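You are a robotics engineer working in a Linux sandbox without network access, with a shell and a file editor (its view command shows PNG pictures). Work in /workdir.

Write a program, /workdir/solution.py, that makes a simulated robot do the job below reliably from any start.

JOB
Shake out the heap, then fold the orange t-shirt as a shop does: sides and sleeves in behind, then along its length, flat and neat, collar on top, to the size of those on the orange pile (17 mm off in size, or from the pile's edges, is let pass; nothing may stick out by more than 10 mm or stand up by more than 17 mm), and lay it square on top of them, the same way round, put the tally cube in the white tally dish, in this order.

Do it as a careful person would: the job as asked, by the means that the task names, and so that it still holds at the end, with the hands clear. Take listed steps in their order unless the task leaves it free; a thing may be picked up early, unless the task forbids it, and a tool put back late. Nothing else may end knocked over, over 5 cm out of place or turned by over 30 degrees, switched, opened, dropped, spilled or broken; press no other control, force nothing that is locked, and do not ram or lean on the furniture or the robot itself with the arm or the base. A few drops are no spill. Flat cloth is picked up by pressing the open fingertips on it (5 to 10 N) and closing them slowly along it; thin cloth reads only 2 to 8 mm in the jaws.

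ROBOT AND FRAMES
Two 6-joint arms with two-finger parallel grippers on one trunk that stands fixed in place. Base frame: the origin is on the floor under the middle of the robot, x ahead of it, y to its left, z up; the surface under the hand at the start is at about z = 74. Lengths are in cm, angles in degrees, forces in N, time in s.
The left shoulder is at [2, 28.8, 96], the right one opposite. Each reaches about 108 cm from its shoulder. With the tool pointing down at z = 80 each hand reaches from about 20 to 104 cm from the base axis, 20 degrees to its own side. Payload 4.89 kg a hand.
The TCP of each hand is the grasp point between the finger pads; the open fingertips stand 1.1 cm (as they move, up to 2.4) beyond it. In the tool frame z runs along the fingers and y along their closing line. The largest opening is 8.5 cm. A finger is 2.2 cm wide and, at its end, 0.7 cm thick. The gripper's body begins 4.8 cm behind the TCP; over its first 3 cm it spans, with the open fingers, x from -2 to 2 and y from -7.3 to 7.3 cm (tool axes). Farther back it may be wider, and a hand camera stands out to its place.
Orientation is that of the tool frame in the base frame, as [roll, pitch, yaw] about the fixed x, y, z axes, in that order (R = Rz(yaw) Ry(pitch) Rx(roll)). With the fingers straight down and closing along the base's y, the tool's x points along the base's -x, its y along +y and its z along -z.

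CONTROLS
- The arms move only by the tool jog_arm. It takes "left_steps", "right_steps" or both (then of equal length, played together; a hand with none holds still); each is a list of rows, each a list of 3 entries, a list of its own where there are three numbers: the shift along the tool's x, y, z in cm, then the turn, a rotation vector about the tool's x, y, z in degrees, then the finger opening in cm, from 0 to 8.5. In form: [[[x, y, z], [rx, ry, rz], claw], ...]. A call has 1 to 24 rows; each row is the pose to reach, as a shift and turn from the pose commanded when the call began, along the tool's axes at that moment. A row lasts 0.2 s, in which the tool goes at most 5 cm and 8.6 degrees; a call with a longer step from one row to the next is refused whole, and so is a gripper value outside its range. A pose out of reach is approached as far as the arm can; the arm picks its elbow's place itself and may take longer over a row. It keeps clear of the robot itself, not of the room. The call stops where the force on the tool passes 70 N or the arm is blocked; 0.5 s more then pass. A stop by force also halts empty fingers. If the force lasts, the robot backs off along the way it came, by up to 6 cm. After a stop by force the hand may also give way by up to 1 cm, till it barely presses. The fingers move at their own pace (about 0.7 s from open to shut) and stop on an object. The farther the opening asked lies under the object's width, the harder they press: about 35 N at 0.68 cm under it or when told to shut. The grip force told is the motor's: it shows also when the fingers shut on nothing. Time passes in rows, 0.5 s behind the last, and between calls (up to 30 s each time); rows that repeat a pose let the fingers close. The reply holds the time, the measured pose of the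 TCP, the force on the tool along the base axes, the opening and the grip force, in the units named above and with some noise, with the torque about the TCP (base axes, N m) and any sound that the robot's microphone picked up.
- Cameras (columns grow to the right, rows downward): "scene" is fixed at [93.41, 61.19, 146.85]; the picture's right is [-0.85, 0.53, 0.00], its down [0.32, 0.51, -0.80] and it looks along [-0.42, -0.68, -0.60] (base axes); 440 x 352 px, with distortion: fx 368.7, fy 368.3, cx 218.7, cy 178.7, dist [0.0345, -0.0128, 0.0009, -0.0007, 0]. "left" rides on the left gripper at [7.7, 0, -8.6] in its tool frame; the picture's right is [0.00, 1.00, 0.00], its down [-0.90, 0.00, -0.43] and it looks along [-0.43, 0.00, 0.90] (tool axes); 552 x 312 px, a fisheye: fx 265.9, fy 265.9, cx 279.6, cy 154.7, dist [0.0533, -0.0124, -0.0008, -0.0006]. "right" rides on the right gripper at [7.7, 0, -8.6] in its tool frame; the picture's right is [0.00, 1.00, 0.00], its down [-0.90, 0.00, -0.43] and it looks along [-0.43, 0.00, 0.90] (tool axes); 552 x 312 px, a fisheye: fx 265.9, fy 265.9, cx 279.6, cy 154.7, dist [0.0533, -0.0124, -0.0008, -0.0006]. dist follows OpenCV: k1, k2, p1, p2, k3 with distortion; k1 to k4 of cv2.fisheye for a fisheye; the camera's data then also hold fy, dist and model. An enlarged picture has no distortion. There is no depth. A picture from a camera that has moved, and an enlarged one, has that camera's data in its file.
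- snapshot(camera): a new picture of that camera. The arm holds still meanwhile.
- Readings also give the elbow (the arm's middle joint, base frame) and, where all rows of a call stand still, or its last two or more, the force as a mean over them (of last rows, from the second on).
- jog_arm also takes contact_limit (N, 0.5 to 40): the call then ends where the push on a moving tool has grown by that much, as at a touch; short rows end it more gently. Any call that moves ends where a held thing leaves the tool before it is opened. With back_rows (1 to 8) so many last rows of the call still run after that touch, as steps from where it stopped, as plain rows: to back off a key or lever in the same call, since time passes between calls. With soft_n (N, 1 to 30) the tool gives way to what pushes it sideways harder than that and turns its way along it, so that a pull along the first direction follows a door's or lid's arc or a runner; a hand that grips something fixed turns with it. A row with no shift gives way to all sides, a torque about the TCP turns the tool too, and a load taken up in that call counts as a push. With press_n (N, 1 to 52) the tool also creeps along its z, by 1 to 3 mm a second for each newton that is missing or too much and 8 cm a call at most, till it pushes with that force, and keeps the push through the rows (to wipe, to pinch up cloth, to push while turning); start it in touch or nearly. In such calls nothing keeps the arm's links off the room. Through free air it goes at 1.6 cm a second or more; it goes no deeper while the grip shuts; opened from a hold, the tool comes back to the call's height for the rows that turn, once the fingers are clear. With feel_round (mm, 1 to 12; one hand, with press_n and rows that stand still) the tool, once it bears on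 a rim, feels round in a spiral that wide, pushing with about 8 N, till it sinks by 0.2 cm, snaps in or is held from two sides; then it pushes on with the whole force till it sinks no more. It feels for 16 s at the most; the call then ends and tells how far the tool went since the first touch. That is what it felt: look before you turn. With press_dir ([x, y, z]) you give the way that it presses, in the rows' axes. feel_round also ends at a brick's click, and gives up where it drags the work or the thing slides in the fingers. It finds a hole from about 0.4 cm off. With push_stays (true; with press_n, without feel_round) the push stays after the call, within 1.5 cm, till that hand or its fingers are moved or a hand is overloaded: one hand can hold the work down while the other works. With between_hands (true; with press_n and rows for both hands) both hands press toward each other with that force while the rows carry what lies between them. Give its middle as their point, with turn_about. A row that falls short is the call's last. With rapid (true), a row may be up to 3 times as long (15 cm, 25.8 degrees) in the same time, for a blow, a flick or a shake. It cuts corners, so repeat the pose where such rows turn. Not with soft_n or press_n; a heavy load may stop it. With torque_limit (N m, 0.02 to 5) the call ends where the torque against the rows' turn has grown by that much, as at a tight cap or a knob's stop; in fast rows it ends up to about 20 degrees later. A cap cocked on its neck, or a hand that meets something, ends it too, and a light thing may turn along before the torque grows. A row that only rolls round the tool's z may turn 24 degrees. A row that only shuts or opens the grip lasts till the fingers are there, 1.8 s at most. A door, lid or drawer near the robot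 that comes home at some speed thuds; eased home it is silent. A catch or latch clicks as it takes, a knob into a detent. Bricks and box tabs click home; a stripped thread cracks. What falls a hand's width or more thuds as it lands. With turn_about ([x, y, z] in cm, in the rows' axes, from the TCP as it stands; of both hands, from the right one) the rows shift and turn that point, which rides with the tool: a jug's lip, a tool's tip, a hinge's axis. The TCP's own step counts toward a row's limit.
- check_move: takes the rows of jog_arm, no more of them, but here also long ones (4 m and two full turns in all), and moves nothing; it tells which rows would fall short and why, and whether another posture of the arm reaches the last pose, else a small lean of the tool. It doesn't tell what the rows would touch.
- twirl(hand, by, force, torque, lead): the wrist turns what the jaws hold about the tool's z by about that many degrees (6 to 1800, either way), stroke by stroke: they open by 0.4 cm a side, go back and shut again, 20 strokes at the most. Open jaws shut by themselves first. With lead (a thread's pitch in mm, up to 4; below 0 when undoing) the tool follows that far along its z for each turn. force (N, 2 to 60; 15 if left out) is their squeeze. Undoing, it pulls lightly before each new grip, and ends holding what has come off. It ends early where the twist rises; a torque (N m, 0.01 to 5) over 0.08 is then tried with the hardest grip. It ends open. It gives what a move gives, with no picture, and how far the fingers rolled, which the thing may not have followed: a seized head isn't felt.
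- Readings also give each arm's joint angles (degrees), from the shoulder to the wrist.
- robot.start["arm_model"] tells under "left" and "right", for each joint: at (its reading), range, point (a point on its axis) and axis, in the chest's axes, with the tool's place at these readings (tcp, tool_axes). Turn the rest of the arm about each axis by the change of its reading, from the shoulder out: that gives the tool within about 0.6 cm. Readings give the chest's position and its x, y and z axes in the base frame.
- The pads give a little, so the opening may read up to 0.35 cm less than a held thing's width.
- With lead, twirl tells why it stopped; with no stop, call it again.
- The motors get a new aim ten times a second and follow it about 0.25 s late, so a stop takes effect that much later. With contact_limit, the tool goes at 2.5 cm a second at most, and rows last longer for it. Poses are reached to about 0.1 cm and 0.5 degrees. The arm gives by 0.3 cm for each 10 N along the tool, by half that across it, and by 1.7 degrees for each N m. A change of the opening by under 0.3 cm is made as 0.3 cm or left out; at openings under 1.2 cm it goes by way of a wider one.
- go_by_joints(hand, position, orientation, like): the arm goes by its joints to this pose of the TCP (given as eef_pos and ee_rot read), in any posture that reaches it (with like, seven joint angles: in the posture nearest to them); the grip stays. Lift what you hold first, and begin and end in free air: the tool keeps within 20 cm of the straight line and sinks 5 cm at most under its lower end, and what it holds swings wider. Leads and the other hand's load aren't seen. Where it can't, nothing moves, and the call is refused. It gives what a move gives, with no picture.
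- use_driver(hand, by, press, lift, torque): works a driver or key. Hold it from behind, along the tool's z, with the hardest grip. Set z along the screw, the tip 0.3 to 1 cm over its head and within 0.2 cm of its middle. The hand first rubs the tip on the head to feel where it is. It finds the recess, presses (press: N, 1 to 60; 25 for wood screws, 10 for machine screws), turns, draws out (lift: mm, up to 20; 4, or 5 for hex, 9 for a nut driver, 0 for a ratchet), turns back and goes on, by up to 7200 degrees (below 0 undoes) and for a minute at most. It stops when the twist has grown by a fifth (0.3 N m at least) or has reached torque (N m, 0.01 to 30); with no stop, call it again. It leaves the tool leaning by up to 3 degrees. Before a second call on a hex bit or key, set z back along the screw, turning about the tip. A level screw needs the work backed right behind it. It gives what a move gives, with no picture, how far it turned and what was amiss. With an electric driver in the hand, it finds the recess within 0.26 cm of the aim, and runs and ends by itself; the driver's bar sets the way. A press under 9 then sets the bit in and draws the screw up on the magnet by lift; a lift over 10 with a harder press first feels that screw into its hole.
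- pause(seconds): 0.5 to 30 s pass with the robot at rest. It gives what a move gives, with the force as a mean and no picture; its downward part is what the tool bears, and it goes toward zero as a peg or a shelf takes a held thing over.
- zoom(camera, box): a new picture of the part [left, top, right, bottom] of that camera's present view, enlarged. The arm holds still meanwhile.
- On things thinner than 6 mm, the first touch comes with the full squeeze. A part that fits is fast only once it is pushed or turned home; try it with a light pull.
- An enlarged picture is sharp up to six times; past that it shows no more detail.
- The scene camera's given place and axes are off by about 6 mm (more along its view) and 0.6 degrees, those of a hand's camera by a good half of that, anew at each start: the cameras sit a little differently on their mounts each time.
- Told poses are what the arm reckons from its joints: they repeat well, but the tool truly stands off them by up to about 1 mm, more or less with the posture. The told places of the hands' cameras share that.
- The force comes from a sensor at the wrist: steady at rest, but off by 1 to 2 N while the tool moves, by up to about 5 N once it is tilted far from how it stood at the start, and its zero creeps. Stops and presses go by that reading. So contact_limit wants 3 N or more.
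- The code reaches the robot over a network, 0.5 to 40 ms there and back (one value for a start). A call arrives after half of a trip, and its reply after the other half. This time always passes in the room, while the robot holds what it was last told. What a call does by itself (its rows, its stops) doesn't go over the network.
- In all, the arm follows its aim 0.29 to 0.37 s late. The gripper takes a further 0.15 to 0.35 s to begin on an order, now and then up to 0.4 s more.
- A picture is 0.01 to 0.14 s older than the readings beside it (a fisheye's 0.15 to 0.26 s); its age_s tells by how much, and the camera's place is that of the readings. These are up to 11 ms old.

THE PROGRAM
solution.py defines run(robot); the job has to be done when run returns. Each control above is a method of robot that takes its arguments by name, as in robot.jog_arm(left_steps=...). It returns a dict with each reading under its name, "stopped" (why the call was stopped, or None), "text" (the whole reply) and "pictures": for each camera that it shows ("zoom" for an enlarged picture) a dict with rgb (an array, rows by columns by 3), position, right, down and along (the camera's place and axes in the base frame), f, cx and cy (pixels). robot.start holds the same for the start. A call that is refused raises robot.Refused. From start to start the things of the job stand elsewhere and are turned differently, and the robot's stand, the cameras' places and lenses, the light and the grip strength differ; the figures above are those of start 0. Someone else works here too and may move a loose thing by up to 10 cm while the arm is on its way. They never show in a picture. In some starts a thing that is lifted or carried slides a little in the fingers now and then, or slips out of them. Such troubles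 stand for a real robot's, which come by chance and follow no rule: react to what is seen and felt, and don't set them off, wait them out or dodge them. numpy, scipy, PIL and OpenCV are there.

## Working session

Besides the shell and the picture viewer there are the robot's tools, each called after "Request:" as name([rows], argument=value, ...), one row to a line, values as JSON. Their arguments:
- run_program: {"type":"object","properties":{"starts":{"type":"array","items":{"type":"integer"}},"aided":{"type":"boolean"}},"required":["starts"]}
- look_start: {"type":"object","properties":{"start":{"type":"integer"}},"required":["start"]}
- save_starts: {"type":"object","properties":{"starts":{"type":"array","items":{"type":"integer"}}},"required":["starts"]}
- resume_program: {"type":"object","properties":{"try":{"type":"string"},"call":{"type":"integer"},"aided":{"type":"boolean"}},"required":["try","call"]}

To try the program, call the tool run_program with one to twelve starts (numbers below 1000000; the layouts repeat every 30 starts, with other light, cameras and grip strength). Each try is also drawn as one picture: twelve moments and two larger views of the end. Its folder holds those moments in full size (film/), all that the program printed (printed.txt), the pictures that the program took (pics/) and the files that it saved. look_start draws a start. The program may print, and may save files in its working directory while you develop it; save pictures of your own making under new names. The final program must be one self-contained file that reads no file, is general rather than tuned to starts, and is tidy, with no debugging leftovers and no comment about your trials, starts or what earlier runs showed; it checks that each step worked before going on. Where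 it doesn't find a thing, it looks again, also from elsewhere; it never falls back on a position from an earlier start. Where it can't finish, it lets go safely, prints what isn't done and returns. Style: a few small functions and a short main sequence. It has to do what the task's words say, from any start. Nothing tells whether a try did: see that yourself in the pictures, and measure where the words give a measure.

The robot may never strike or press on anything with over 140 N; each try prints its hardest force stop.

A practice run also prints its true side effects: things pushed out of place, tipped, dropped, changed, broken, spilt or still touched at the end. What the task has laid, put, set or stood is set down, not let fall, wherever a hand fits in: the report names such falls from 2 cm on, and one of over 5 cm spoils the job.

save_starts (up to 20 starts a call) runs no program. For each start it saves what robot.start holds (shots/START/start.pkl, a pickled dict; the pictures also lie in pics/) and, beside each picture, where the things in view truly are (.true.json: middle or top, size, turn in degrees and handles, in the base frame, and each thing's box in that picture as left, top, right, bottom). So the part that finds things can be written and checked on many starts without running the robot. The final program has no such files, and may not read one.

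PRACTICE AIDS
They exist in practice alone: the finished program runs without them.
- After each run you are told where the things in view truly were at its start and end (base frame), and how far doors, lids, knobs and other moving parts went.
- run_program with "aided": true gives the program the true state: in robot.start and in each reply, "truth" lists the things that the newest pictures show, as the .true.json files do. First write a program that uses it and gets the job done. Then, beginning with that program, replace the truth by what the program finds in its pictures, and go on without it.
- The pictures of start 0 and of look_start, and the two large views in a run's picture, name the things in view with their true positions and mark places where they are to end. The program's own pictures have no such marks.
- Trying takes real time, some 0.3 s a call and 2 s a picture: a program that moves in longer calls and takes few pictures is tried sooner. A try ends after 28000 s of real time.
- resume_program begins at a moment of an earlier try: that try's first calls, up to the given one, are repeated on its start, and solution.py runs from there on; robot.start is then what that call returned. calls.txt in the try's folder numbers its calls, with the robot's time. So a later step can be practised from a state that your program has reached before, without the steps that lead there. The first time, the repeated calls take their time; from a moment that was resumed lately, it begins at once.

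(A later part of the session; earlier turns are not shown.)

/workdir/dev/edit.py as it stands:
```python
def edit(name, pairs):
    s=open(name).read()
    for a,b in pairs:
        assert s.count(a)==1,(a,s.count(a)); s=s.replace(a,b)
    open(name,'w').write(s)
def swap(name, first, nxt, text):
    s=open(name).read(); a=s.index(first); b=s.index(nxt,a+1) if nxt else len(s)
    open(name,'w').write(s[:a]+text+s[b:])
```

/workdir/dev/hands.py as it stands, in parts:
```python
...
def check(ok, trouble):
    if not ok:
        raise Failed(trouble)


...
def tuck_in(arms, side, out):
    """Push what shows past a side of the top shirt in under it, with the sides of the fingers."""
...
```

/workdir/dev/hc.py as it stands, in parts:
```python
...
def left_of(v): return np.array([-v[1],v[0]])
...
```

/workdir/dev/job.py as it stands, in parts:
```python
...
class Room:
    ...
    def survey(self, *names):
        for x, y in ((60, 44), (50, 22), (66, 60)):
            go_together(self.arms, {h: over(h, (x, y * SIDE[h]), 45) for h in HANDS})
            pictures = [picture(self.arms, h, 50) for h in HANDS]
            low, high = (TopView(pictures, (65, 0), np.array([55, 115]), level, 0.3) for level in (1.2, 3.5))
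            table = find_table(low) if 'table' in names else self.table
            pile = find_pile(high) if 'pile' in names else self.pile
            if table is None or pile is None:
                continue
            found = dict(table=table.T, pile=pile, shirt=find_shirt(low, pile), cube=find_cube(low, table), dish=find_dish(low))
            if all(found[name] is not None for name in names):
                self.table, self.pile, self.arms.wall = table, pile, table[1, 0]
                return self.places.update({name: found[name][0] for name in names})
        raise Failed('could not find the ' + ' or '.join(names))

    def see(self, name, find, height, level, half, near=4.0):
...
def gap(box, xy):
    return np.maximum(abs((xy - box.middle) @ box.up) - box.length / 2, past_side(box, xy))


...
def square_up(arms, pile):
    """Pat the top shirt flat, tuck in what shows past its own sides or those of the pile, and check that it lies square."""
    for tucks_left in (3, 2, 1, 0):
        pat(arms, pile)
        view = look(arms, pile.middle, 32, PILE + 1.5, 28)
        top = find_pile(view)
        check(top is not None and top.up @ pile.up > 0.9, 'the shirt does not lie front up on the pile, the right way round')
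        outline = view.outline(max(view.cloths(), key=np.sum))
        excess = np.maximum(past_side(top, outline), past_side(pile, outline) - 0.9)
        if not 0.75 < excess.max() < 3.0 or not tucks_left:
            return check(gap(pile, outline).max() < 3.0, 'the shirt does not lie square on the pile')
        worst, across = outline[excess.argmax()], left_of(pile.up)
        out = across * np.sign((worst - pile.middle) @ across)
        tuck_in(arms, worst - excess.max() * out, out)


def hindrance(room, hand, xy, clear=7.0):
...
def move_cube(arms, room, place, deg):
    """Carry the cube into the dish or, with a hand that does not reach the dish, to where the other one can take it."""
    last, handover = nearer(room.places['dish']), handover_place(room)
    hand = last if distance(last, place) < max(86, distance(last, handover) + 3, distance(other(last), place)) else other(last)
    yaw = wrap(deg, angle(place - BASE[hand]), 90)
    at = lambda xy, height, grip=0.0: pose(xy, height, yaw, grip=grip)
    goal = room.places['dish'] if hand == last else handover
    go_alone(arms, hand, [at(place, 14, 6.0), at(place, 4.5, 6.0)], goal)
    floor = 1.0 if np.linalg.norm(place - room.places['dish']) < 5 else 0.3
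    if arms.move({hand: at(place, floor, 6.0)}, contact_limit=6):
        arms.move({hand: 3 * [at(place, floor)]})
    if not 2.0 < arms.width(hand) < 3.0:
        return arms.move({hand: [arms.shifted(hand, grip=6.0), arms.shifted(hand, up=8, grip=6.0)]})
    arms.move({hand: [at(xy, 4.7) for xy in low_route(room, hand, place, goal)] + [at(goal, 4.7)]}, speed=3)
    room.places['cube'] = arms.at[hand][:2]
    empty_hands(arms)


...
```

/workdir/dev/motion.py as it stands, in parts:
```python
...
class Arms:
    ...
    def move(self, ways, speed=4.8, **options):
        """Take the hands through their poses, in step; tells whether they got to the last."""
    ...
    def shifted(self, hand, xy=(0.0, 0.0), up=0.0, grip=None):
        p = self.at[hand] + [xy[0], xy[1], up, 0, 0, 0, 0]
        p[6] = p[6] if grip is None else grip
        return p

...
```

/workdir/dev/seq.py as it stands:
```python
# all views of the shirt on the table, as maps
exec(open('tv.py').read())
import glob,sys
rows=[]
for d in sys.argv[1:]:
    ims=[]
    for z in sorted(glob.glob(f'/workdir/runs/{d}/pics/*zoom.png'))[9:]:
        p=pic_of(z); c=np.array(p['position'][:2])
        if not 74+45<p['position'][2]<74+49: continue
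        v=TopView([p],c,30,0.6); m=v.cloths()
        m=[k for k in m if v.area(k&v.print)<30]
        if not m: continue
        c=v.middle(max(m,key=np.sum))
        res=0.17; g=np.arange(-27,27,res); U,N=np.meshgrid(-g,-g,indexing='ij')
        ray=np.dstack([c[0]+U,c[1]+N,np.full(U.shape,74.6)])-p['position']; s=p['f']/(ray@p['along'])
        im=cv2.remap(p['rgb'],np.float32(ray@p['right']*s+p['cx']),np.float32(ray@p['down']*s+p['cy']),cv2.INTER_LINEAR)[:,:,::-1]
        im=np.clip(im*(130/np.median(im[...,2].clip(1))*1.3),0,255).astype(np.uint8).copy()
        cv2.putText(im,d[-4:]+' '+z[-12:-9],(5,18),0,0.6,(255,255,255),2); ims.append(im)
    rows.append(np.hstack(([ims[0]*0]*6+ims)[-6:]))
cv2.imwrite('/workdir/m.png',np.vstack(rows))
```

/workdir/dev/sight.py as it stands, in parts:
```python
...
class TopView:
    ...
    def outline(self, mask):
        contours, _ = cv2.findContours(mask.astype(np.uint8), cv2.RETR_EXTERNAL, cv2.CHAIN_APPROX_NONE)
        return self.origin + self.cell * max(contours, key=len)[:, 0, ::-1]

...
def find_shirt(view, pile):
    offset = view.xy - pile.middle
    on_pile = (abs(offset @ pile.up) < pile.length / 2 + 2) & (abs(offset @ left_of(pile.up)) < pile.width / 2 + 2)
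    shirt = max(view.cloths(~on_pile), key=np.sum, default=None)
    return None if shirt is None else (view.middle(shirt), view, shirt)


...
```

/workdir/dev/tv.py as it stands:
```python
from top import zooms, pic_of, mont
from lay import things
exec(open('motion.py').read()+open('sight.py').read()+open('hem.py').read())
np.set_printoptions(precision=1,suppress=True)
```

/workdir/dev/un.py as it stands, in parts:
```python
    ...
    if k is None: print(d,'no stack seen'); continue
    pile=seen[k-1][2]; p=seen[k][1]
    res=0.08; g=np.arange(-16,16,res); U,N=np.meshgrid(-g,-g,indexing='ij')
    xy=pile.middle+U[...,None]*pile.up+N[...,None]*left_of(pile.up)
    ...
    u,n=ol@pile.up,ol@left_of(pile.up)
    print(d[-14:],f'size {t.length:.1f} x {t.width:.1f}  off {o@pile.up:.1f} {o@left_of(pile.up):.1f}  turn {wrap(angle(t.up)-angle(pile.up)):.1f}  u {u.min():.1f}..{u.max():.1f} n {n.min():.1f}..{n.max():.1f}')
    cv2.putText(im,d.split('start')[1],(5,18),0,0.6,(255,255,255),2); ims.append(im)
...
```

View /workdir/m.png

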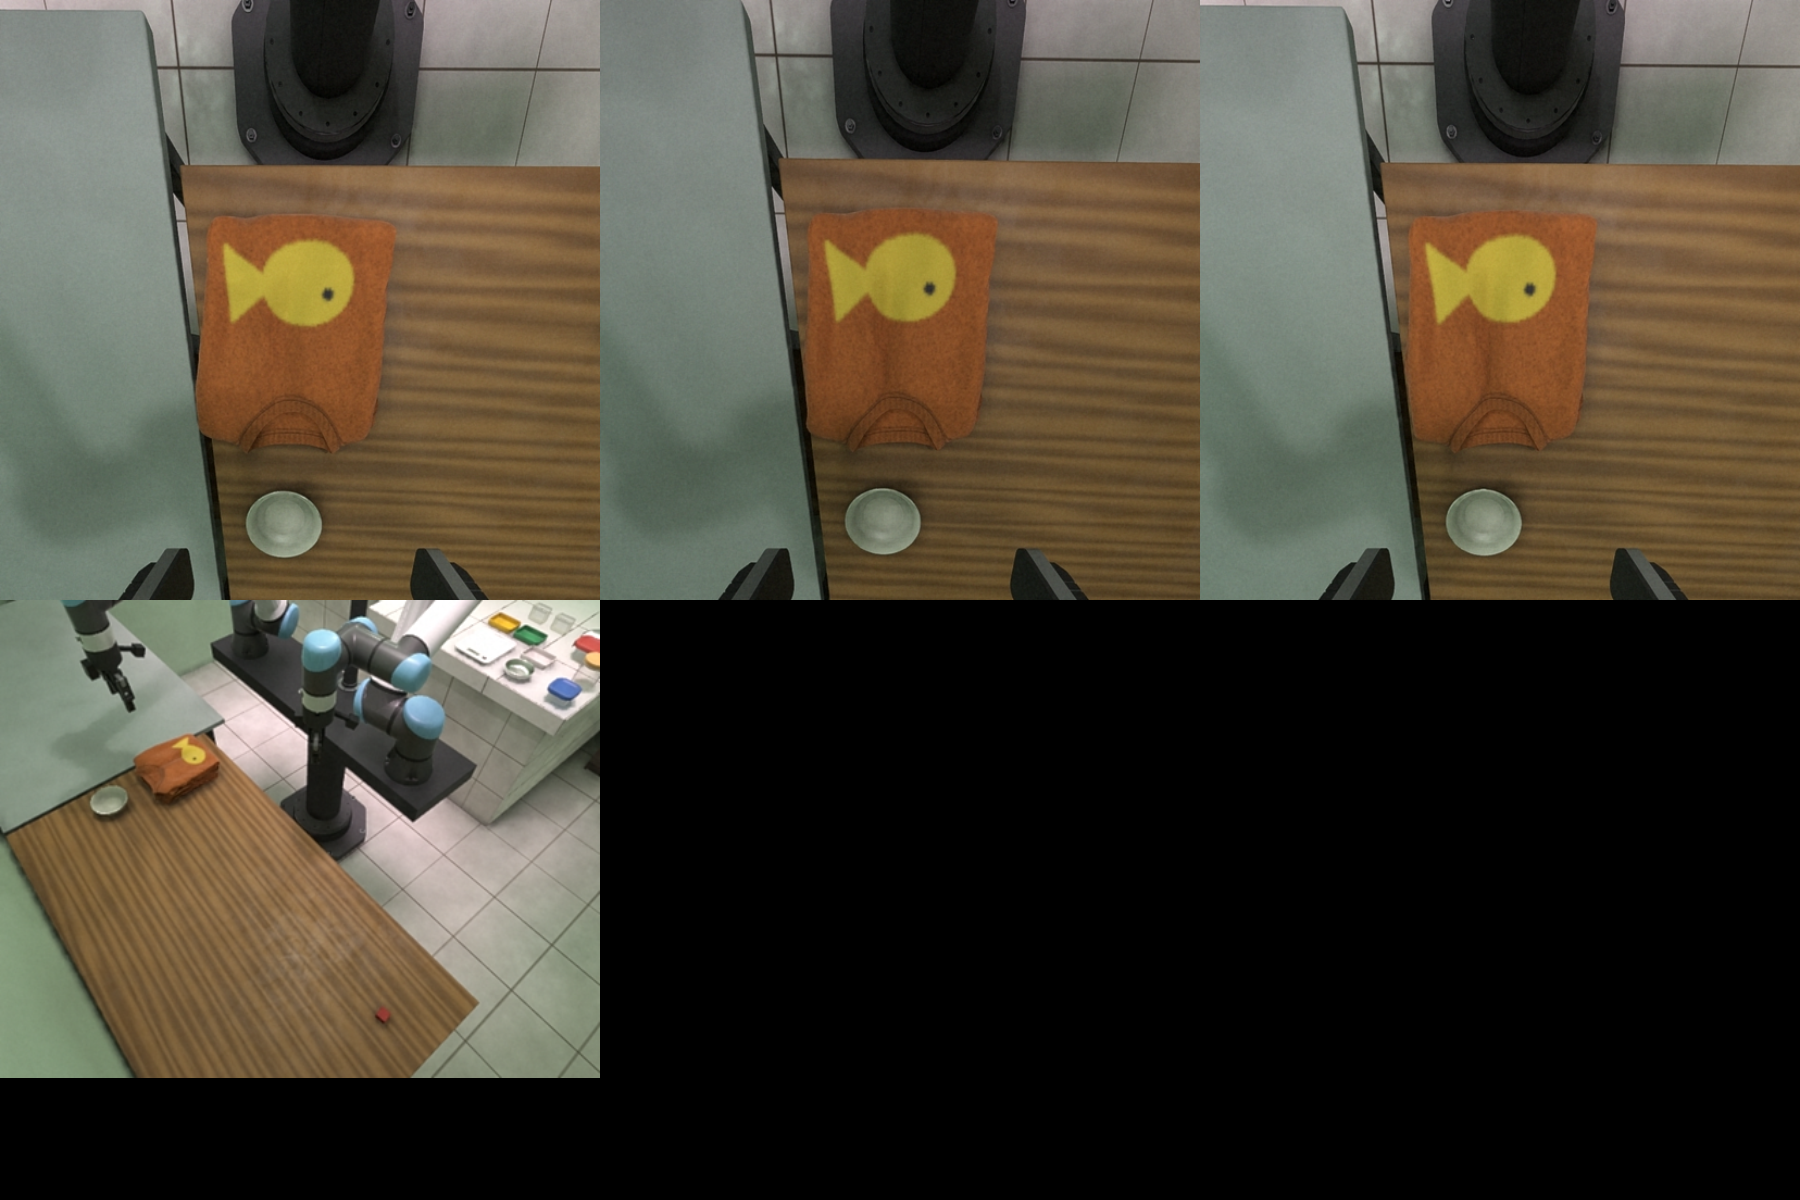

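```bash
cd /workdir/dev; cat > /tmp/e.py <<'EOF'
from edit import *
edit('job.py', [
('''            return check(gap(pile, outline).max() < 3.0, 'the shirt does not lie square on the pile')
''','''            break
'''),
('''        tuck_in(arms, worst - excess.max() * out, out)
''','''        tuck_in(arms, worst - excess.max() * out, out)
    check(gap(pile, outline).max() < 3.0, 'the shirt does not lie square on the pile')
'''),
('''                return self.places.update({name: found[name][0] for name in names})
''','''                self.places.update({name: found[name][0] for name in names})
                return
'''),
('''        return arms.move({hand: [arms.shifted(hand, grip=6.0), arms.shifted(hand, up=8, grip=6.0)]})
''','''        arms.move({hand: [arms.shifted(hand, grip=6.0), arms.shifted(hand, up=8, grip=6.0)]})
        return
'''),
('''    offset = view.xy''' ,'''    offset = view.xy''')][:4])
EOF
PYTHONPATH=. python3 /tmp/e.py; cat motion.py sight.py hem.py hands.py job.py > ../solution.py; cp ../solution.py final_v4.py; diff final_v3.py final_v4.py; python3 -c "exec(open('/workdir/solution.py').read())"
```

```text
520c520
<     steps = ((4, 10), (4, -0.4), (1.5, -0.4), (1.2, 0.15), (0.2, 0.15), (0.2, 0.15), (4, 0.5), (4, 10))
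---
>     steps = ((4.5, 10), (4.5, -0.4), (2.4, -0.4), (1.9, 0.15), (0.2, 0.15), (0.2, 0.15), (4.5, 0.5), (4.5, 10))
571c571,572
<                 return self.places.update({name: found[name][0] for name in names})
---
>                 self.places.update({name: found[name][0] for name in names})
>                 return
606a608,611
> def past_side(box, xy):
>     return abs((xy - box.middle) @ left_of(box.up)) - box.width / 2
> 
> 
608,609c613
<     offset = xy - box.middle
<     return np.maximum(abs(offset @ box.up) - box.length / 2, abs(offset @ left_of(box.up)) - box.width / 2)
---
>     return np.maximum(abs((xy - box.middle) @ box.up) - box.length / 2, past_side(box, xy))
890,891c894,895
<     """Pat the top shirt flat, check that it lies square on the pile and tuck in what shows past its sides."""
<     for tucks_left in (2, 1, 0):
---
>     """Pat the top shirt flat, tuck in what shows past its own sides or those of the pile, and check that it lies square."""
>     for tucks_left in (3, 2, 1, 0):
897,901c901,907
<         check(gap(pile, outline).max() < 3.0, 'the shirt does not lie square on the pile')
<         u, n = max((outline - top.middle) @ np.c_[top.up, left_of(top.up)], key=lambda p: abs(p[1]))
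<         if abs(n) - top.width / 2 < 0.75 or not tucks_left:
<             return
<         tuck_in(arms, moved(top, u, np.sign(n) * top.width / 2).middle, np.sign(n) * left_of(top.up))
---
>         excess = np.maximum(past_side(top, outline), past_side(pile, outline) - 0.9)
>         if not 0.75 < excess.max() < 3.0 or not tucks_left:
>             break
>         worst, across = outline[excess.argmax()], left_of(pile.up)
>         out = across * np.sign((worst - pile.middle) @ across)
>         tuck_in(arms, worst - excess.max() * out, out)
>     check(gap(pile, outline).max() < 3.0, 'the shirt does not lie square on the pile')
936c942,943
<         return arms.move({hand: [arms.shifted(hand, grip=6.0), arms.shifted(hand, up=8, grip=6.0)]})
---
>         arms.move({hand: [arms.shifted(hand, grip=6.0), arms.shifted(hand, up=8, grip=6.0)]})
>         return
```

Request:
run_program(starts=[2034,2035,2036,2037,2038,2039,2040,2041,2042,2043,2044,2045])

```text
start 2034: the program ran to its end; ended at 326 s after 146 calls; force stops 0; side effects: none; picture: runs/051_start2034/film.png
truly, at the start (base frame, cm): orange t-shirt middle [67.8, -17.1, 77.2], its own corners (two of the hem, then the upper outer ends) [[75.5, -18.9, 74.1], [68.3, -17.6, 74.1], [65.8, -6.2, 74.1], [70.8, -26.0, 74.1]], the middle of its top edge [60.4, -12.5, 74.5], 21% lying open; tally cube middle [60.6, 20.1, 75.2], turned 65.0 degrees; white tally dish top [81.2, -77.7, 74.3], turned -20.0 degrees; folded orange t-shirt middle [67.0, -54.2, 77.1], turned -102.0 degrees; folded orange t-shirt middle [67.9, -54.3, 75.0], turned -105.0 degrees
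truly, at the end (base frame, cm): orange t-shirt middle [65.2, -54.3, 79.4], its own corners (two of the hem, then the upper outer ends) [[74.6, -51.6, 78.8], [71.4, -60.5, 79.2], [68.6, -61.7, 79.7], [68.3, -51.9, 78.9]], the middle of its top edge [77.2, -57.3, 78.3], 29% lying open; tally cube middle [81.4, -77.3, 75.9], turned 64.0 degrees; white tally dish top [81.2, -77.7, 74.3], turned -20.0 degrees; white tally dish middle [81.2, -77.7, 75.7], turned -20.0 degrees; folded orange t-shirt middle [66.7, -54.2, 77.1], turned -104.0 degrees; folded orange t-shirt middle [67.5, -54.6, 75.0], turned -105.0 degrees

start 2035: the program ran to its end; ended at 442 s after 194 calls; force stops 0; side effects: none; picture: runs/051_start2035/film.png
truly, at the start (base frame, cm): orange t-shirt middle [67.5, 32.9, 77.2], its own corners (two of the hem, then the upper outer ends) [[75.4, 33.0, 74.1], [68.1, 32.5, 74.1], [62.9, 42.9, 74.1], [72.7, 25.0, 74.1]], the middle of its top edge [59.2, 35.4, 74.5], 20% lying open; tally cube middle [56.8, 59.9, 75.2], turned 67.0 degrees; white tally dish top [81.2, -23.4, 74.3], turned -6.0 degrees; folded orange t-shirt middle [52.8, -13.6, 77.1], turned -88.0 degrees; folded orange t-shirt middle [53.8, -13.1, 75.0], turned -91.0 degrees; white tally dish middle [81.2, -23.4, 75.7], turned -6.0 degrees
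truly, at the end (base frame, cm): orange t-shirt middle [51.9, -13.4, 79.5], its own corners (two of the hem, then the upper outer ends) [[59.8, -8.7, 78.7], [55.2, -15.3, 79.8], [57.5, -20.9, 79.5], [53.4, -11.3, 78.7]], the middle of its top edge [64.6, -12.5, 77.6], 30% lying open; tally cube middle [81.3, -23.5, 75.9], turned 64.0 degrees; white tally dish top [81.2, -23.4, 74.3], turned -6.0 degrees; white tally dish middle [81.2, -23.4, 75.7], turned -6.0 degrees; folded orange t-shirt middle [52.7, -13.3, 77.1], turned -87.0 degrees; folded orange t-shirt middle [53.8, -13.0, 75.0], turned -91.0 degrees

start 2036: the program ran to its end; ended at 360 s after 191 calls; force stops 0; side effects: none; picture: runs/051_start2036/film.png
truly, at the start (base frame, cm): orange t-shirt middle [40.2, -28.3, 77.2], its own corners (two of the hem, then the upper outer ends) [[47.3, -24.7, 74.1], [41.0, -28.3, 74.1], [31.8, -21.1, 74.1], [48.3, -33.2, 74.1]], the middle of its top edge [31.6, -29.5, 74.5], 20% lying open; tally cube middle [33.9, 0.2, 75.2], turned 61.0 degrees; white tally dish top [63.7, -93.3, 74.3], turned -14.0 degrees; folded orange t-shirt middle [34.5, -77.4, 77.1], turned -86.0 degrees; folded orange t-shirt middle [35.7, -76.7, 75.0], turned -88.0 degrees
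truly, at the end (base frame, cm): orange t-shirt middle [32.4, -78.2, 79.5], its own corners (two of the hem, then the upper outer ends) [[40.6, -73.7, 78.7], [39.6, -81.3, 78.6], [37.0, -83.2, 79.8], [33.8, -72.9, 79.2]], the middle of its top edge [45.1, -77.3, 78.3], 29% lying open; tally cube middle [63.5, -93.3, 75.9], turned 60.0 degrees; white tally dish top [63.7, -93.3, 74.3], turned -14.0 degrees; white tally dish middle [63.7, -93.3, 75.7], turned -14.0 degrees

start 2037: the program ran to its end; ended at 346 s after 161 calls; force stops 0; side effects: none; picture: runs/051_start2037/film.png
truly, at the start (base frame, cm): orange t-shirt middle [69.2, 5.6, 77.2], its own corners (two of the hem, then the upper outer ends) [[76.8, 7.8, 74.1], [69.9, 5.4, 74.1], [62.3, 14.2, 74.1], [76.2, -0.7, 74.1]], the middle of its top edge [60.6, 6.0, 74.5], 21% lying open; tally cube middle [65.9, 35.4, 75.2], turned 93.0 degrees; white tally dish top [86.8, -62.2, 74.3], turned -20.0 degrees; folded orange t-shirt middle [75.3, -39.7, 77.1], turned -83.0 degrees; folded orange t-shirt middle [76.5, -38.8, 75.0], turned -86.0 degrees
truly, at the end (base frame, cm): orange t-shirt middle [73.6, -40.2, 79.3], its own corners (two of the hem, then the upper outer ends) [[81.8, -34.9, 78.8], [82.5, -42.9, 78.6], [75.0, -43.9, 79.4], [75.7, -37.1, 78.9]], the middle of its top edge [85.6, -39.8, 78.3], 29% lying open; tally cube middle [86.7, -62.4, 75.9], turned 90.0 degrees; white tally dish top [86.8, -62.2, 74.3], turned -20.0 degrees; white tally dish middle [86.8, -62.2, 75.7], turned -20.0 degrees; folded orange t-shirt middle [74.8, -39.8, 77.1], turned -85.0 degrees; folded orange t-shirt middle [75.9, -39.2, 75.0], turned -87.0 degrees

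start 2038: the program ran to its end; ended at 304 s after 138 calls; force stops 0; side effects: none; picture: runs/051_start2038/film.png
truly, at the start (base frame, cm): orange t-shirt middle [51.9, 22.2, 77.2], its own corners (two of the hem, then the upper outer ends) [[59.7, 23.6, 74.1], [52.6, 21.9, 74.1], [45.8, 31.5, 74.1], [58.3, 15.2, 74.1]], the middle of its top edge [43.3, 23.5, 74.5], 21% lying open; tally cube middle [42.1, 50.3, 75.2], turned 66.0 degrees; white tally dish top [66.4, -47.6, 74.3], turned -3.0 degrees; folded orange t-shirt middle [44.8, -26.0, 77.1], turned -90.0 degrees; folded orange t-shirt middle [45.8, -25.7, 75.0], turned -93.0 degrees
truly, at the end (base frame, cm): orange t-shirt middle [43.6, -26.1, 79.5], its own corners (two of the hem, then the upper outer ends) [[52.6, -21.8, 78.8], [50.5, -29.2, 78.6], [47.3, -33.7, 79.6], [43.5, -22.4, 79.1]], the middle of its top edge [55.9, -25.5, 78.3], 29% lying open; tally cube middle [66.1, -47.6, 75.9], turned 67.0 degrees; white tally dish top [66.4, -47.6, 74.3], turned -3.0 degrees; white tally dish middle [66.4, -47.6, 75.7], turned -3.0 degrees; folded orange t-shirt middle [44.8, -26.0, 77.1], turned -90.0 degrees; folded orange t-shirt middle [45.8, -25.7, 75.0], turned -93.0 degrees

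start 2039: the program ran to its end; ended at 308 s after 138 calls; force stops 0; side effects: none; picture: runs/051_start2039/film.png
truly, at the start (base frame, cm): orange t-shirt middle [58.8, 20.2, 77.2], its own corners (two of the hem, then the upper outer ends) [[66.2, 17.3, 74.1], [59.3, 19.6, 74.1], [58.5, 31.2, 74.1], [60.6, 10.9, 74.1]], the middle of its top edge [52.2, 25.8, 74.5], 20% lying open; tally cube middle [48.7, 52.4, 75.2], turned 76.0 degrees; white tally dish top [66.9, -44.2, 74.3], turned 18.0 degrees; folded orange t-shirt middle [51.1, -19.2, 77.1], turned -69.0 degrees; folded orange t-shirt middle [52.0, -18.3, 75.0], turned -72.0 degrees
truly, at the end (base frame, cm): orange t-shirt middle [50.1, -20.1, 79.5], its own corners (two of the hem, then the upper outer ends) [[57.8, -14.3, 79.0], [59.2, -20.8, 78.5], [55.8, -24.9, 79.3], [48.4, -18.1, 79.8]], the middle of its top edge [61.4, -16.0, 78.3], 27% lying open; tally cube middle [67.0, -44.2, 75.9], turned 76.0 degrees; white tally dish top [66.9, -44.2, 74.3], turned 18.0 degrees; white tally dish middle [66.9, -44.2, 75.7], turned 18.0 degrees; folded orange t-shirt middle [51.1, -19.2, 77.1], turned -69.0 degrees; folded orange t-shirt middle [52.0, -18.3, 75.0], turned -72.0 degrees

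start 2040: the program ran to its end; ended at 325 s after 143 calls; force stops 0; side effects: none; picture: runs/051_start2040/film.png
truly, at the start (base frame, cm): orange t-shirt middle [58.0, -6.3, 77.2], its own corners (two of the hem, then the upper outer ends) [[65.9, -5.5, 74.1], [58.7, -6.7, 74.1], [52.6, 3.3, 74.1], [63.9, -13.7, 74.1]], the middle of its top edge [49.6, -4.5, 74.5], 21% lying open; tally cube middle [59.5, 24.7, 75.2], turned 75.0 degrees; white tally dish top [77.8, -71.4, 74.3], turned -6.0 degrees; folded orange t-shirt middle [64.3, -48.4, 77.1], turned -110.0 degrees; folded orange t-shirt middle [65.3, -48.1, 75.0], turned -112.0 degrees
truly, at the end (base frame, cm): orange t-shirt middle [62.4, -47.8, 79.5], its own corners (two of the hem, then the upper outer ends) [[72.9, -46.1, 78.9], [67.9, -54.5, 79.0], [64.5, -55.3, 79.3], [62.4, -46.6, 78.6]], the middle of its top edge [73.8, -51.3, 78.3], 28% lying open; tally cube middle [77.4, -71.4, 75.9], turned 76.0 degrees; white tally dish top [77.8, -71.4, 74.3], turned -6.0 degrees; white tally dish middle [77.8, -71.4, 75.7], turned -6.0 degrees; folded orange t-shirt middle [64.2, -48.5, 77.1], turned -111.0 degrees; folded orange t-shirt middle [64.8, -48.5, 75.0], turned -113.0 degrees

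start 2041: the program ran to its end; ended at 356 s after 162 calls; force stops 0; side effects: none; picture: runs/051_start2041/film.png
truly, at the start (base frame, cm): orange t-shirt middle [85.4, 5.0, 77.2], its own corners (two of the hem, then the upper outer ends) [[93.1, 3.0, 74.1], [86.0, 4.4, 74.1], [83.8, 15.9, 74.1], [88.3, -4.0, 74.1]], the middle of its top edge [78.2, 9.7, 74.5], 21% lying open; tally cube middle [70.9, 38.3, 75.2], turned 91.0 degrees; white tally dish top [96.4, -49.2, 74.3], turned 29.0 degrees; folded orange t-shirt middle [71.3, -33.9, 77.1], turned -107.0 degrees; folded orange t-shirt middle [72.3, -33.8, 75.0], turned -109.0 degrees
truly, at the end (base frame, cm): orange t-shirt middle [69.6, -33.9, 79.4], its own corners (two of the hem, then the upper outer ends) [[78.1, -33.4, 79.1], [75.5, -41.1, 78.6], [70.9, -41.0, 80.1], [74.0, -35.6, 79.0]], the middle of its top edge [81.5, -37.6, 78.3], 29% lying open; tally cube middle [96.6, -49.2, 75.9], turned 90.0 degrees; white tally dish top [96.4, -49.2, 74.3], turned 29.0 degrees; white tally dish middle [96.4, -49.2, 75.7], turned 29.0 degrees; folded orange t-shirt middle [70.8, -33.6, 77.1], turned -108.0 degrees; folded orange t-shirt middle [71.6, -33.7, 75.0], turned -110.0 degrees

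start 2042: the program ran to its end; ended at 389 s after 175 calls; force stops 0; side effects: none; picture: runs/051_start2042/film.png
truly, at the start (base frame, cm): orange t-shirt middle [71.8, 3.9, 77.2], its own corners (two of the hem, then the upper outer ends) [[79.7, 2.8, 74.1], [72.4, 3.4, 74.1], [68.8, 14.5, 74.1], [75.8, -4.7, 74.1]], the middle of its top edge [64.0, 7.6, 74.5], 20% lying open; tally cube middle [69.6, 40.2, 75.2], turned 109.0 degrees; white tally dish top [97.2, -48.9, 74.3], turned -6.0 degrees; folded orange t-shirt middle [73.2, -40.0, 77.1], turned -101.0 degrees; folded orange t-shirt middle [74.2, -40.3, 75.0], turned -103.0 degrees; white tally dish middle [97.2, -48.9, 75.7], turned -6.0 degrees
truly, at the end (base frame, cm): orange t-shirt middle [71.9, -40.3, 79.4], its own corners (two of the hem, then the upper outer ends) [[82.3, -35.1, 78.7], [77.1, -46.0, 78.7], [71.7, -45.2, 80.3], [77.4, -37.3, 78.8]], the middle of its top edge [83.4, -45.6, 78.3], 30% lying open; tally cube middle [97.4, -49.2, 75.9], turned 108.0 degrees; white tally dish top [97.2, -48.9, 74.3], turned -6.0 degrees; white tally dish middle [97.2, -48.9, 75.7], turned -6.0 degrees; folded orange t-shirt middle [72.9, -40.0, 77.1], turned -103.0 degrees; folded orange t-shirt middle [73.7, -40.5, 75.0], turned -104.0 degrees

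start 2043: the program ran to its end; ended at 305 s after 139 calls; force stops 0; side effects: none; picture: runs/051_start2043/film.png
truly, at the start (base frame, cm): orange t-shirt middle [63.4, 9.8, 77.2], its own corners (two of the hem, then the upper outer ends) [[71.3, 10.5, 74.1], [64.1, 9.4, 74.1], [58.2, 19.5, 74.1], [69.1, 2.2, 74.1]], the middle of its top edge [55.0, 11.7, 74.5], 20% lying open; tally cube middle [62.5, 39.8, 75.2], turned 75.0 degrees; white tally dish top [87.1, -53.8, 74.3], turned 20.0 degrees; folded orange t-shirt middle [61.4, -40.3, 77.1], turned -85.0 degrees; folded orange t-shirt middle [62.6, -39.5, 75.0], turned -87.0 degrees
truly, at the end (base frame, cm): orange t-shirt middle [59.7, -40.3, 79.4], its own corners (two of the hem, then the upper outer ends) [[67.2, -36.5, 78.9], [68.6, -43.2, 78.7], [62.7, -46.2, 79.2], [62.1, -36.2, 79.2]], the middle of its top edge [71.7, -39.9, 78.3], 27% lying open; tally cube middle [87.2, -53.9, 75.9], turned 76.0 degrees; white tally dish top [87.1, -53.8, 74.3], turned 20.0 degrees; white tally dish middle [87.1, -53.8, 75.7], turned 20.0 degrees; folded orange t-shirt middle [61.4, -40.3, 77.1], turned -85.0 degrees; folded orange t-shirt middle [62.6, -39.5, 75.0], turned -87.0 degrees

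start 2044: the program ran to its end; ended at 314 s after 139 calls; force stops 0; side effects: none; picture: runs/051_start2044/film.png
truly, at the start (base frame, cm): orange t-shirt middle [63.0, -21.9, 77.2], its own corners (two of the hem, then the upper outer ends) [[70.7, -23.9, 74.1], [63.6, -22.4, 74.1], [61.5, -10.9, 74.1], [65.8, -30.9, 74.1]], the middle of its top edge [55.8, -17.1, 74.5], 21% lying open; tally cube middle [55.5, 13.4, 75.2], turned 95.0 degrees; white tally dish top [78.3, -78.9, 74.3], turned 1.0 degrees; folded orange t-shirt middle [61.9, -59.9, 77.1], turned -95.0 degrees; folded orange t-shirt middle [62.9, -60.1, 75.0], turned -98.0 degrees
truly, at the end (base frame, cm): orange t-shirt middle [60.4, -60.0, 79.5], its own corners (two of the hem, then the upper outer ends) [[69.3, -57.1, 79.1], [67.6, -63.7, 78.6], [65.0, -67.7, 79.7], [61.5, -56.0, 79.3]], the middle of its top edge [72.2, -60.2, 78.3], 28% lying open; tally cube middle [78.4, -78.8, 75.9], turned 90.0 degrees; white tally dish top [78.3, -78.9, 74.3], turned 1.0 degrees; white tally dish middle [78.3, -78.9, 75.7], turned 1.0 degrees; folded orange t-shirt middle [61.5, -60.0, 77.1], turned -98.0 degrees; folded orange t-shirt middle [62.4, -60.6, 75.0], turned -98.0 degrees

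start 2045: the program ran to its end; ended at 298 s after 138 calls; force stops 0; side effects: none; picture: runs/051_start2045/film.png
truly, at the start (base frame, cm): orange t-shirt middle [47.2, 6.9, 77.2], its own corners (two of the hem, then the upper outer ends) [[54.8, 9.0, 74.1], [47.9, 6.7, 74.1], [40.3, 15.6, 74.1], [54.1, 0.5, 74.1]], the middle of its top edge [38.6, 7.4, 74.5], 21% lying open; tally cube middle [44.9, 40.8, 75.2], turned 119.0 degrees; white tally dish top [71.8, -47.6, 74.3], turned -18.0 degrees; folded orange t-shirt middle [45.5, -32.0, 77.1], turned -79.0 degrees; folded orange t-shirt middle [46.6, -30.8, 75.0], turned -82.0 degrees
truly, at the end (base frame, cm): orange t-shirt middle [44.0, -32.5, 79.5], its own corners (two of the hem, then the upper outer ends) [[48.8, -27.5, 78.6], [52.6, -34.2, 78.6], [49.3, -37.2, 79.9], [44.1, -30.8, 79.6]], the middle of its top edge [56.3, -30.9, 78.3], 29% lying open; tally cube middle [71.8, -47.5, 75.9], turned 121.0 degrees; white tally dish top [71.8, -47.6, 74.3], turned -18.0 degrees; white tally dish middle [71.8, -47.6, 75.7], turned -18.0 degrees; folded orange t-shirt middle [45.5, -32.0, 77.1], turned -79.0 degrees
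```

```bash
cd /workdir/dev; cat ../runs/051_*/printed.txt; python3 - <<'EOF'
s=open('un.py').read()
s=s.replace("    pile=seen[k-1][2]; p=seen[k][1]\n","""    pile=seen[k-1][2]; k0=k
    while k+1<len(seen) and np.linalg.norm(np.subtract(seen[k+1][1]['position'],seen[k0][1]['position']))<0.8: k+=1
    p=seen[k][1]
""").replace("""n {n.min():.1f}..{n.max():.1f}')""","""n {n.min():.1f}..{n.max():.1f}  out {abs((view_ol:=v.outline(m)-t.middle)@left_of(t.up)).max()-t.width/2:.1f} tucks {k-k0}')""")
open('un.py','w').write(s)
EOF
python3 st.py 051; python3 un.py 051
```

```text
051_start2034 pile 21.3x17.3 strip 44.1x18.0 packet 22.0x17.9 out 0.5 turned 21.8x17.5 out 0.2 top 23.4x18.2 out 0.5  
051_start2035 pile 21.3x17.3 strip 43.7x17.7 packet 23.1x18.6 out 0.9 turned 22.7x18.3 out 0.9 top 24.3x18.0 out 1.5  
051_start2036 pile 21.6x17.7 strip 44.3x18.8 packet 22.7x18.8 out 0.3 turned 22.2x18.7 out 0.2 top 24.3x18.4 out 0.4  
051_start2037 pile 21.1x17.3 strip 43.6x18.0 packet 21.8x18.3 out 0.2 turned 21.6x17.9 out 0.2 top 22.6x18.3 out 0.4  
051_start2038 pile 21.1x17.2 strip 45.0x18.5 packet 22.4x18.7 out 0.3 turned 21.9x18.5 out 0.3 top 23.3x18.6 out 0.4  
051_start2039 pile 21.2x17.2 strip 43.5x17.5 packet 21.7x17.2 out 0.2 turned 21.2x17.1 out 0.3 top 22.9x17.5 out 0.4  
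051_start2040 pile 21.4x17.4 strip 44.3x18.2 packet 21.9x18.3 out 0.2 turned 21.6x17.8 out 0.3 top 23.2x18.2 out 0.5  
051_start2041 pile 21.3x17.4 strip 43.4x18.3 packet 22.1x18.4 out 0.3 turned 21.7x17.9 out 0.3 top 23.4x18.4 out 0.6  
051_start2042 pile 21.5x17.5 strip 44.5x18.3 packet 21.7x18.1 out 0.2 turned 21.9x17.7 out 0.3 top 23.7x19.4 out 0.5  
051_start2043 pile 21.2x17.3 strip 44.1x18.2 packet 21.4x18.5 out 0.4 turned 21.3x17.9 out 0.2 top 22.9x17.9 out 0.4  
051_start2044 pile 21.1x17.2 strip 43.5x17.3 packet 21.5x17.6 out 0.6 turned 21.4x17.3 out 0.7 top 22.6x17.7 out 0.4  
051_start2045 pile 21.4x17.5 strip 44.1x18.2 packet 22.3x18.1 out 0.5 turned 22.1x17.9 out 0.3 top 23.8x18.1 out 0.3  
/051_start2034 size 23.5 x 18.2  off -0.0 -0.4  turn -1.1  u -11.8..11.7 n -10.1..9.0  out 0.5 tucks 0
/051_start2035 size 24.2 x 18.0  off 0.1 0.9  turn 2.8  u -11.9..12.6 n -9.0..10.3  out 0.7 tucks 3
/051_start2036 size 24.4 x 18.3  off -0.2 0.2  turn 1.8  u -12.5..12.0 n -9.4..9.7  out 0.4 tucks 0
/051_start2037 size 22.5 x 18.3  off -0.2 -0.3  turn -0.3  u -11.5..11.2 n -9.8..9.3  out 0.4 tucks 0
/051_start2038 size 23.3 x 18.5  off -0.0 0.1  turn 2.2  u -11.7..11.9 n -9.5..9.8  out 0.4 tucks 0
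/051_start2039 size 22.9 x 17.5  off 0.2 -0.4  turn -1.4  u -11.5..11.7 n -9.5..8.7  out 0.4 tucks 0
/051_start2040 size 23.2 x 18.2  off -0.4 0.3  turn 1.6  u -12.1..11.6 n -9.1..10.1  out 0.5 tucks 0
/051_start2041 size 23.5 x 18.4  off 0.2 -0.6  turn -0.1  u -11.6..12.1 n -10.2..9.1  out 0.6 tucks 0
/051_start2042 size 23.8 x 19.3  off 0.1 -0.4  turn -1.6  u -12.0..12.3 n -10.4..9.5  out 0.4 tucks 1
/051_start2043 size 22.9 x 17.8  off -0.2 -0.1  turn -1.8  u -11.8..11.3 n -9.5..9.2  out 0.4 tucks 0
/051_start2044 size 22.6 x 17.7  off -0.2 -0.1  turn 5.2  u -11.4..11.6 n -9.4..9.7  out 0.4 tucks 0
/051_start2045 size 23.9 x 18.1  off -0.2 -0.1  turn -0.2  u -12.2..11.8 n -9.4..9.3  out 0.3 tucks 0
```

View /workdir/m.png

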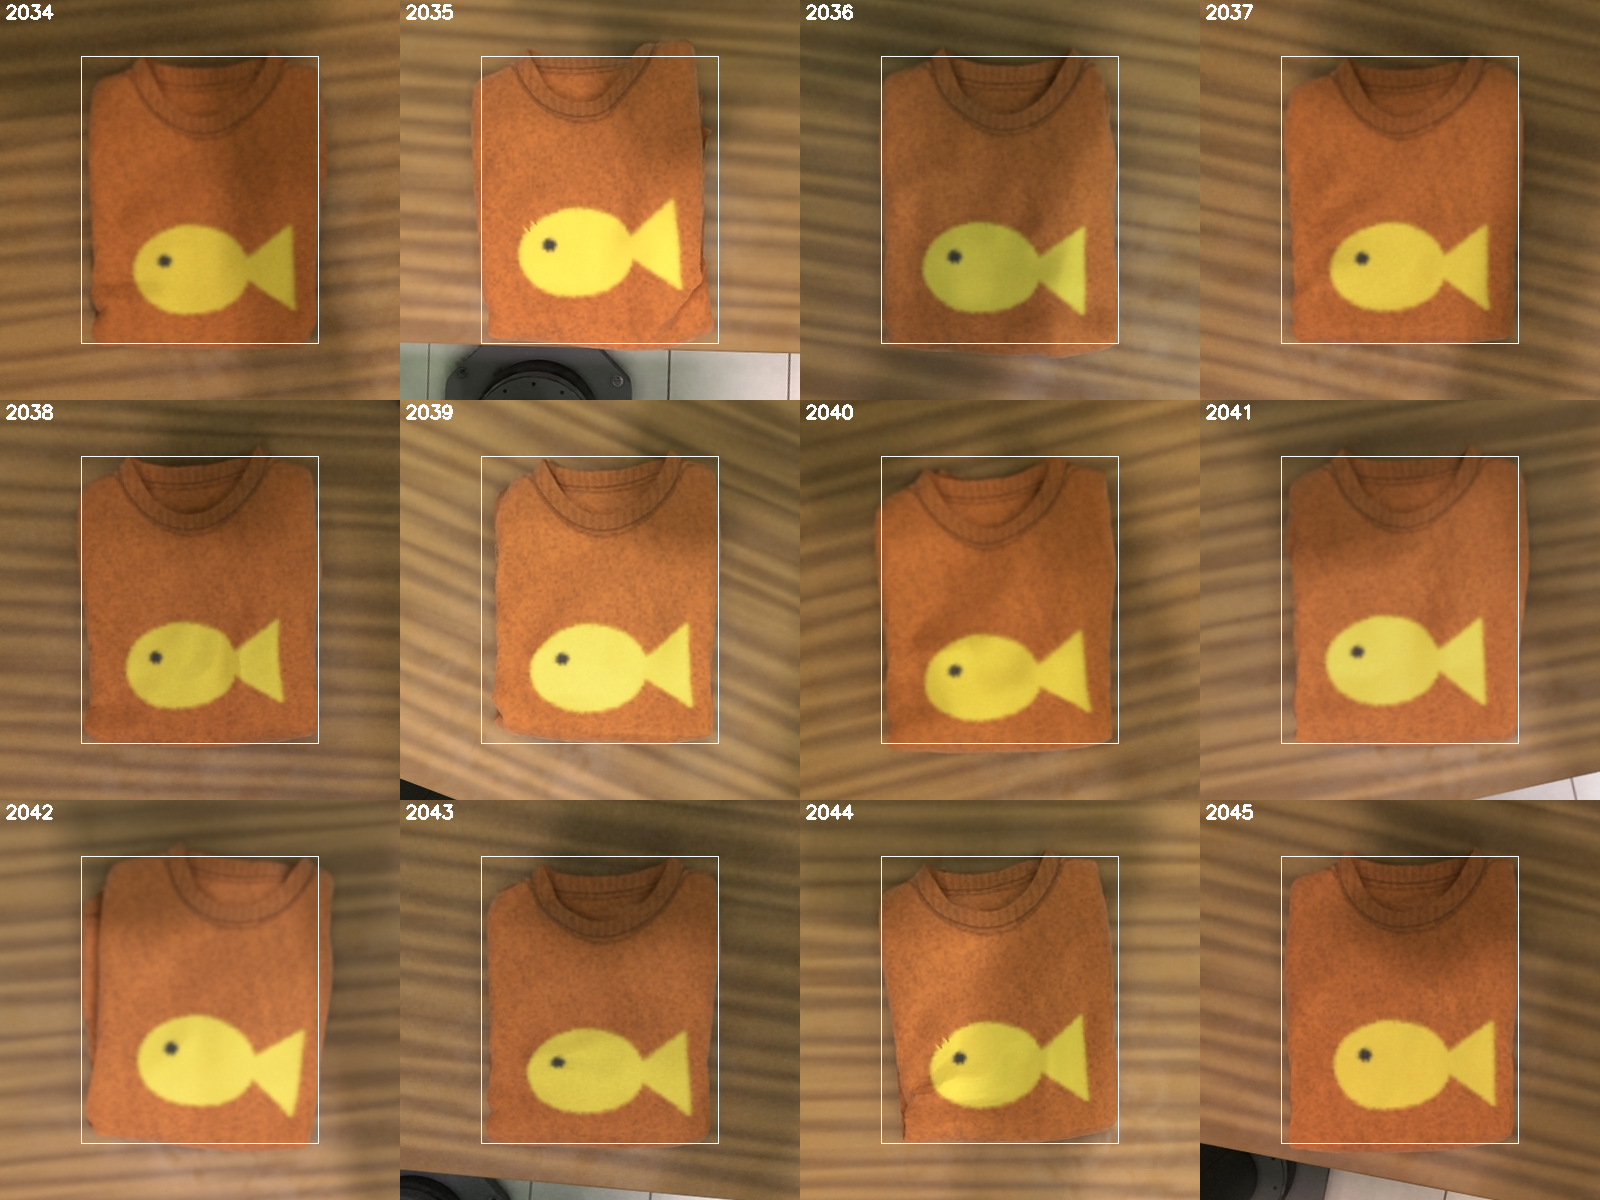

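```bash
cd /workdir/dev; python3 seq.py 051_start2035 051_start2042 051_start2044 051_start2036
```

```text
(no output)
```

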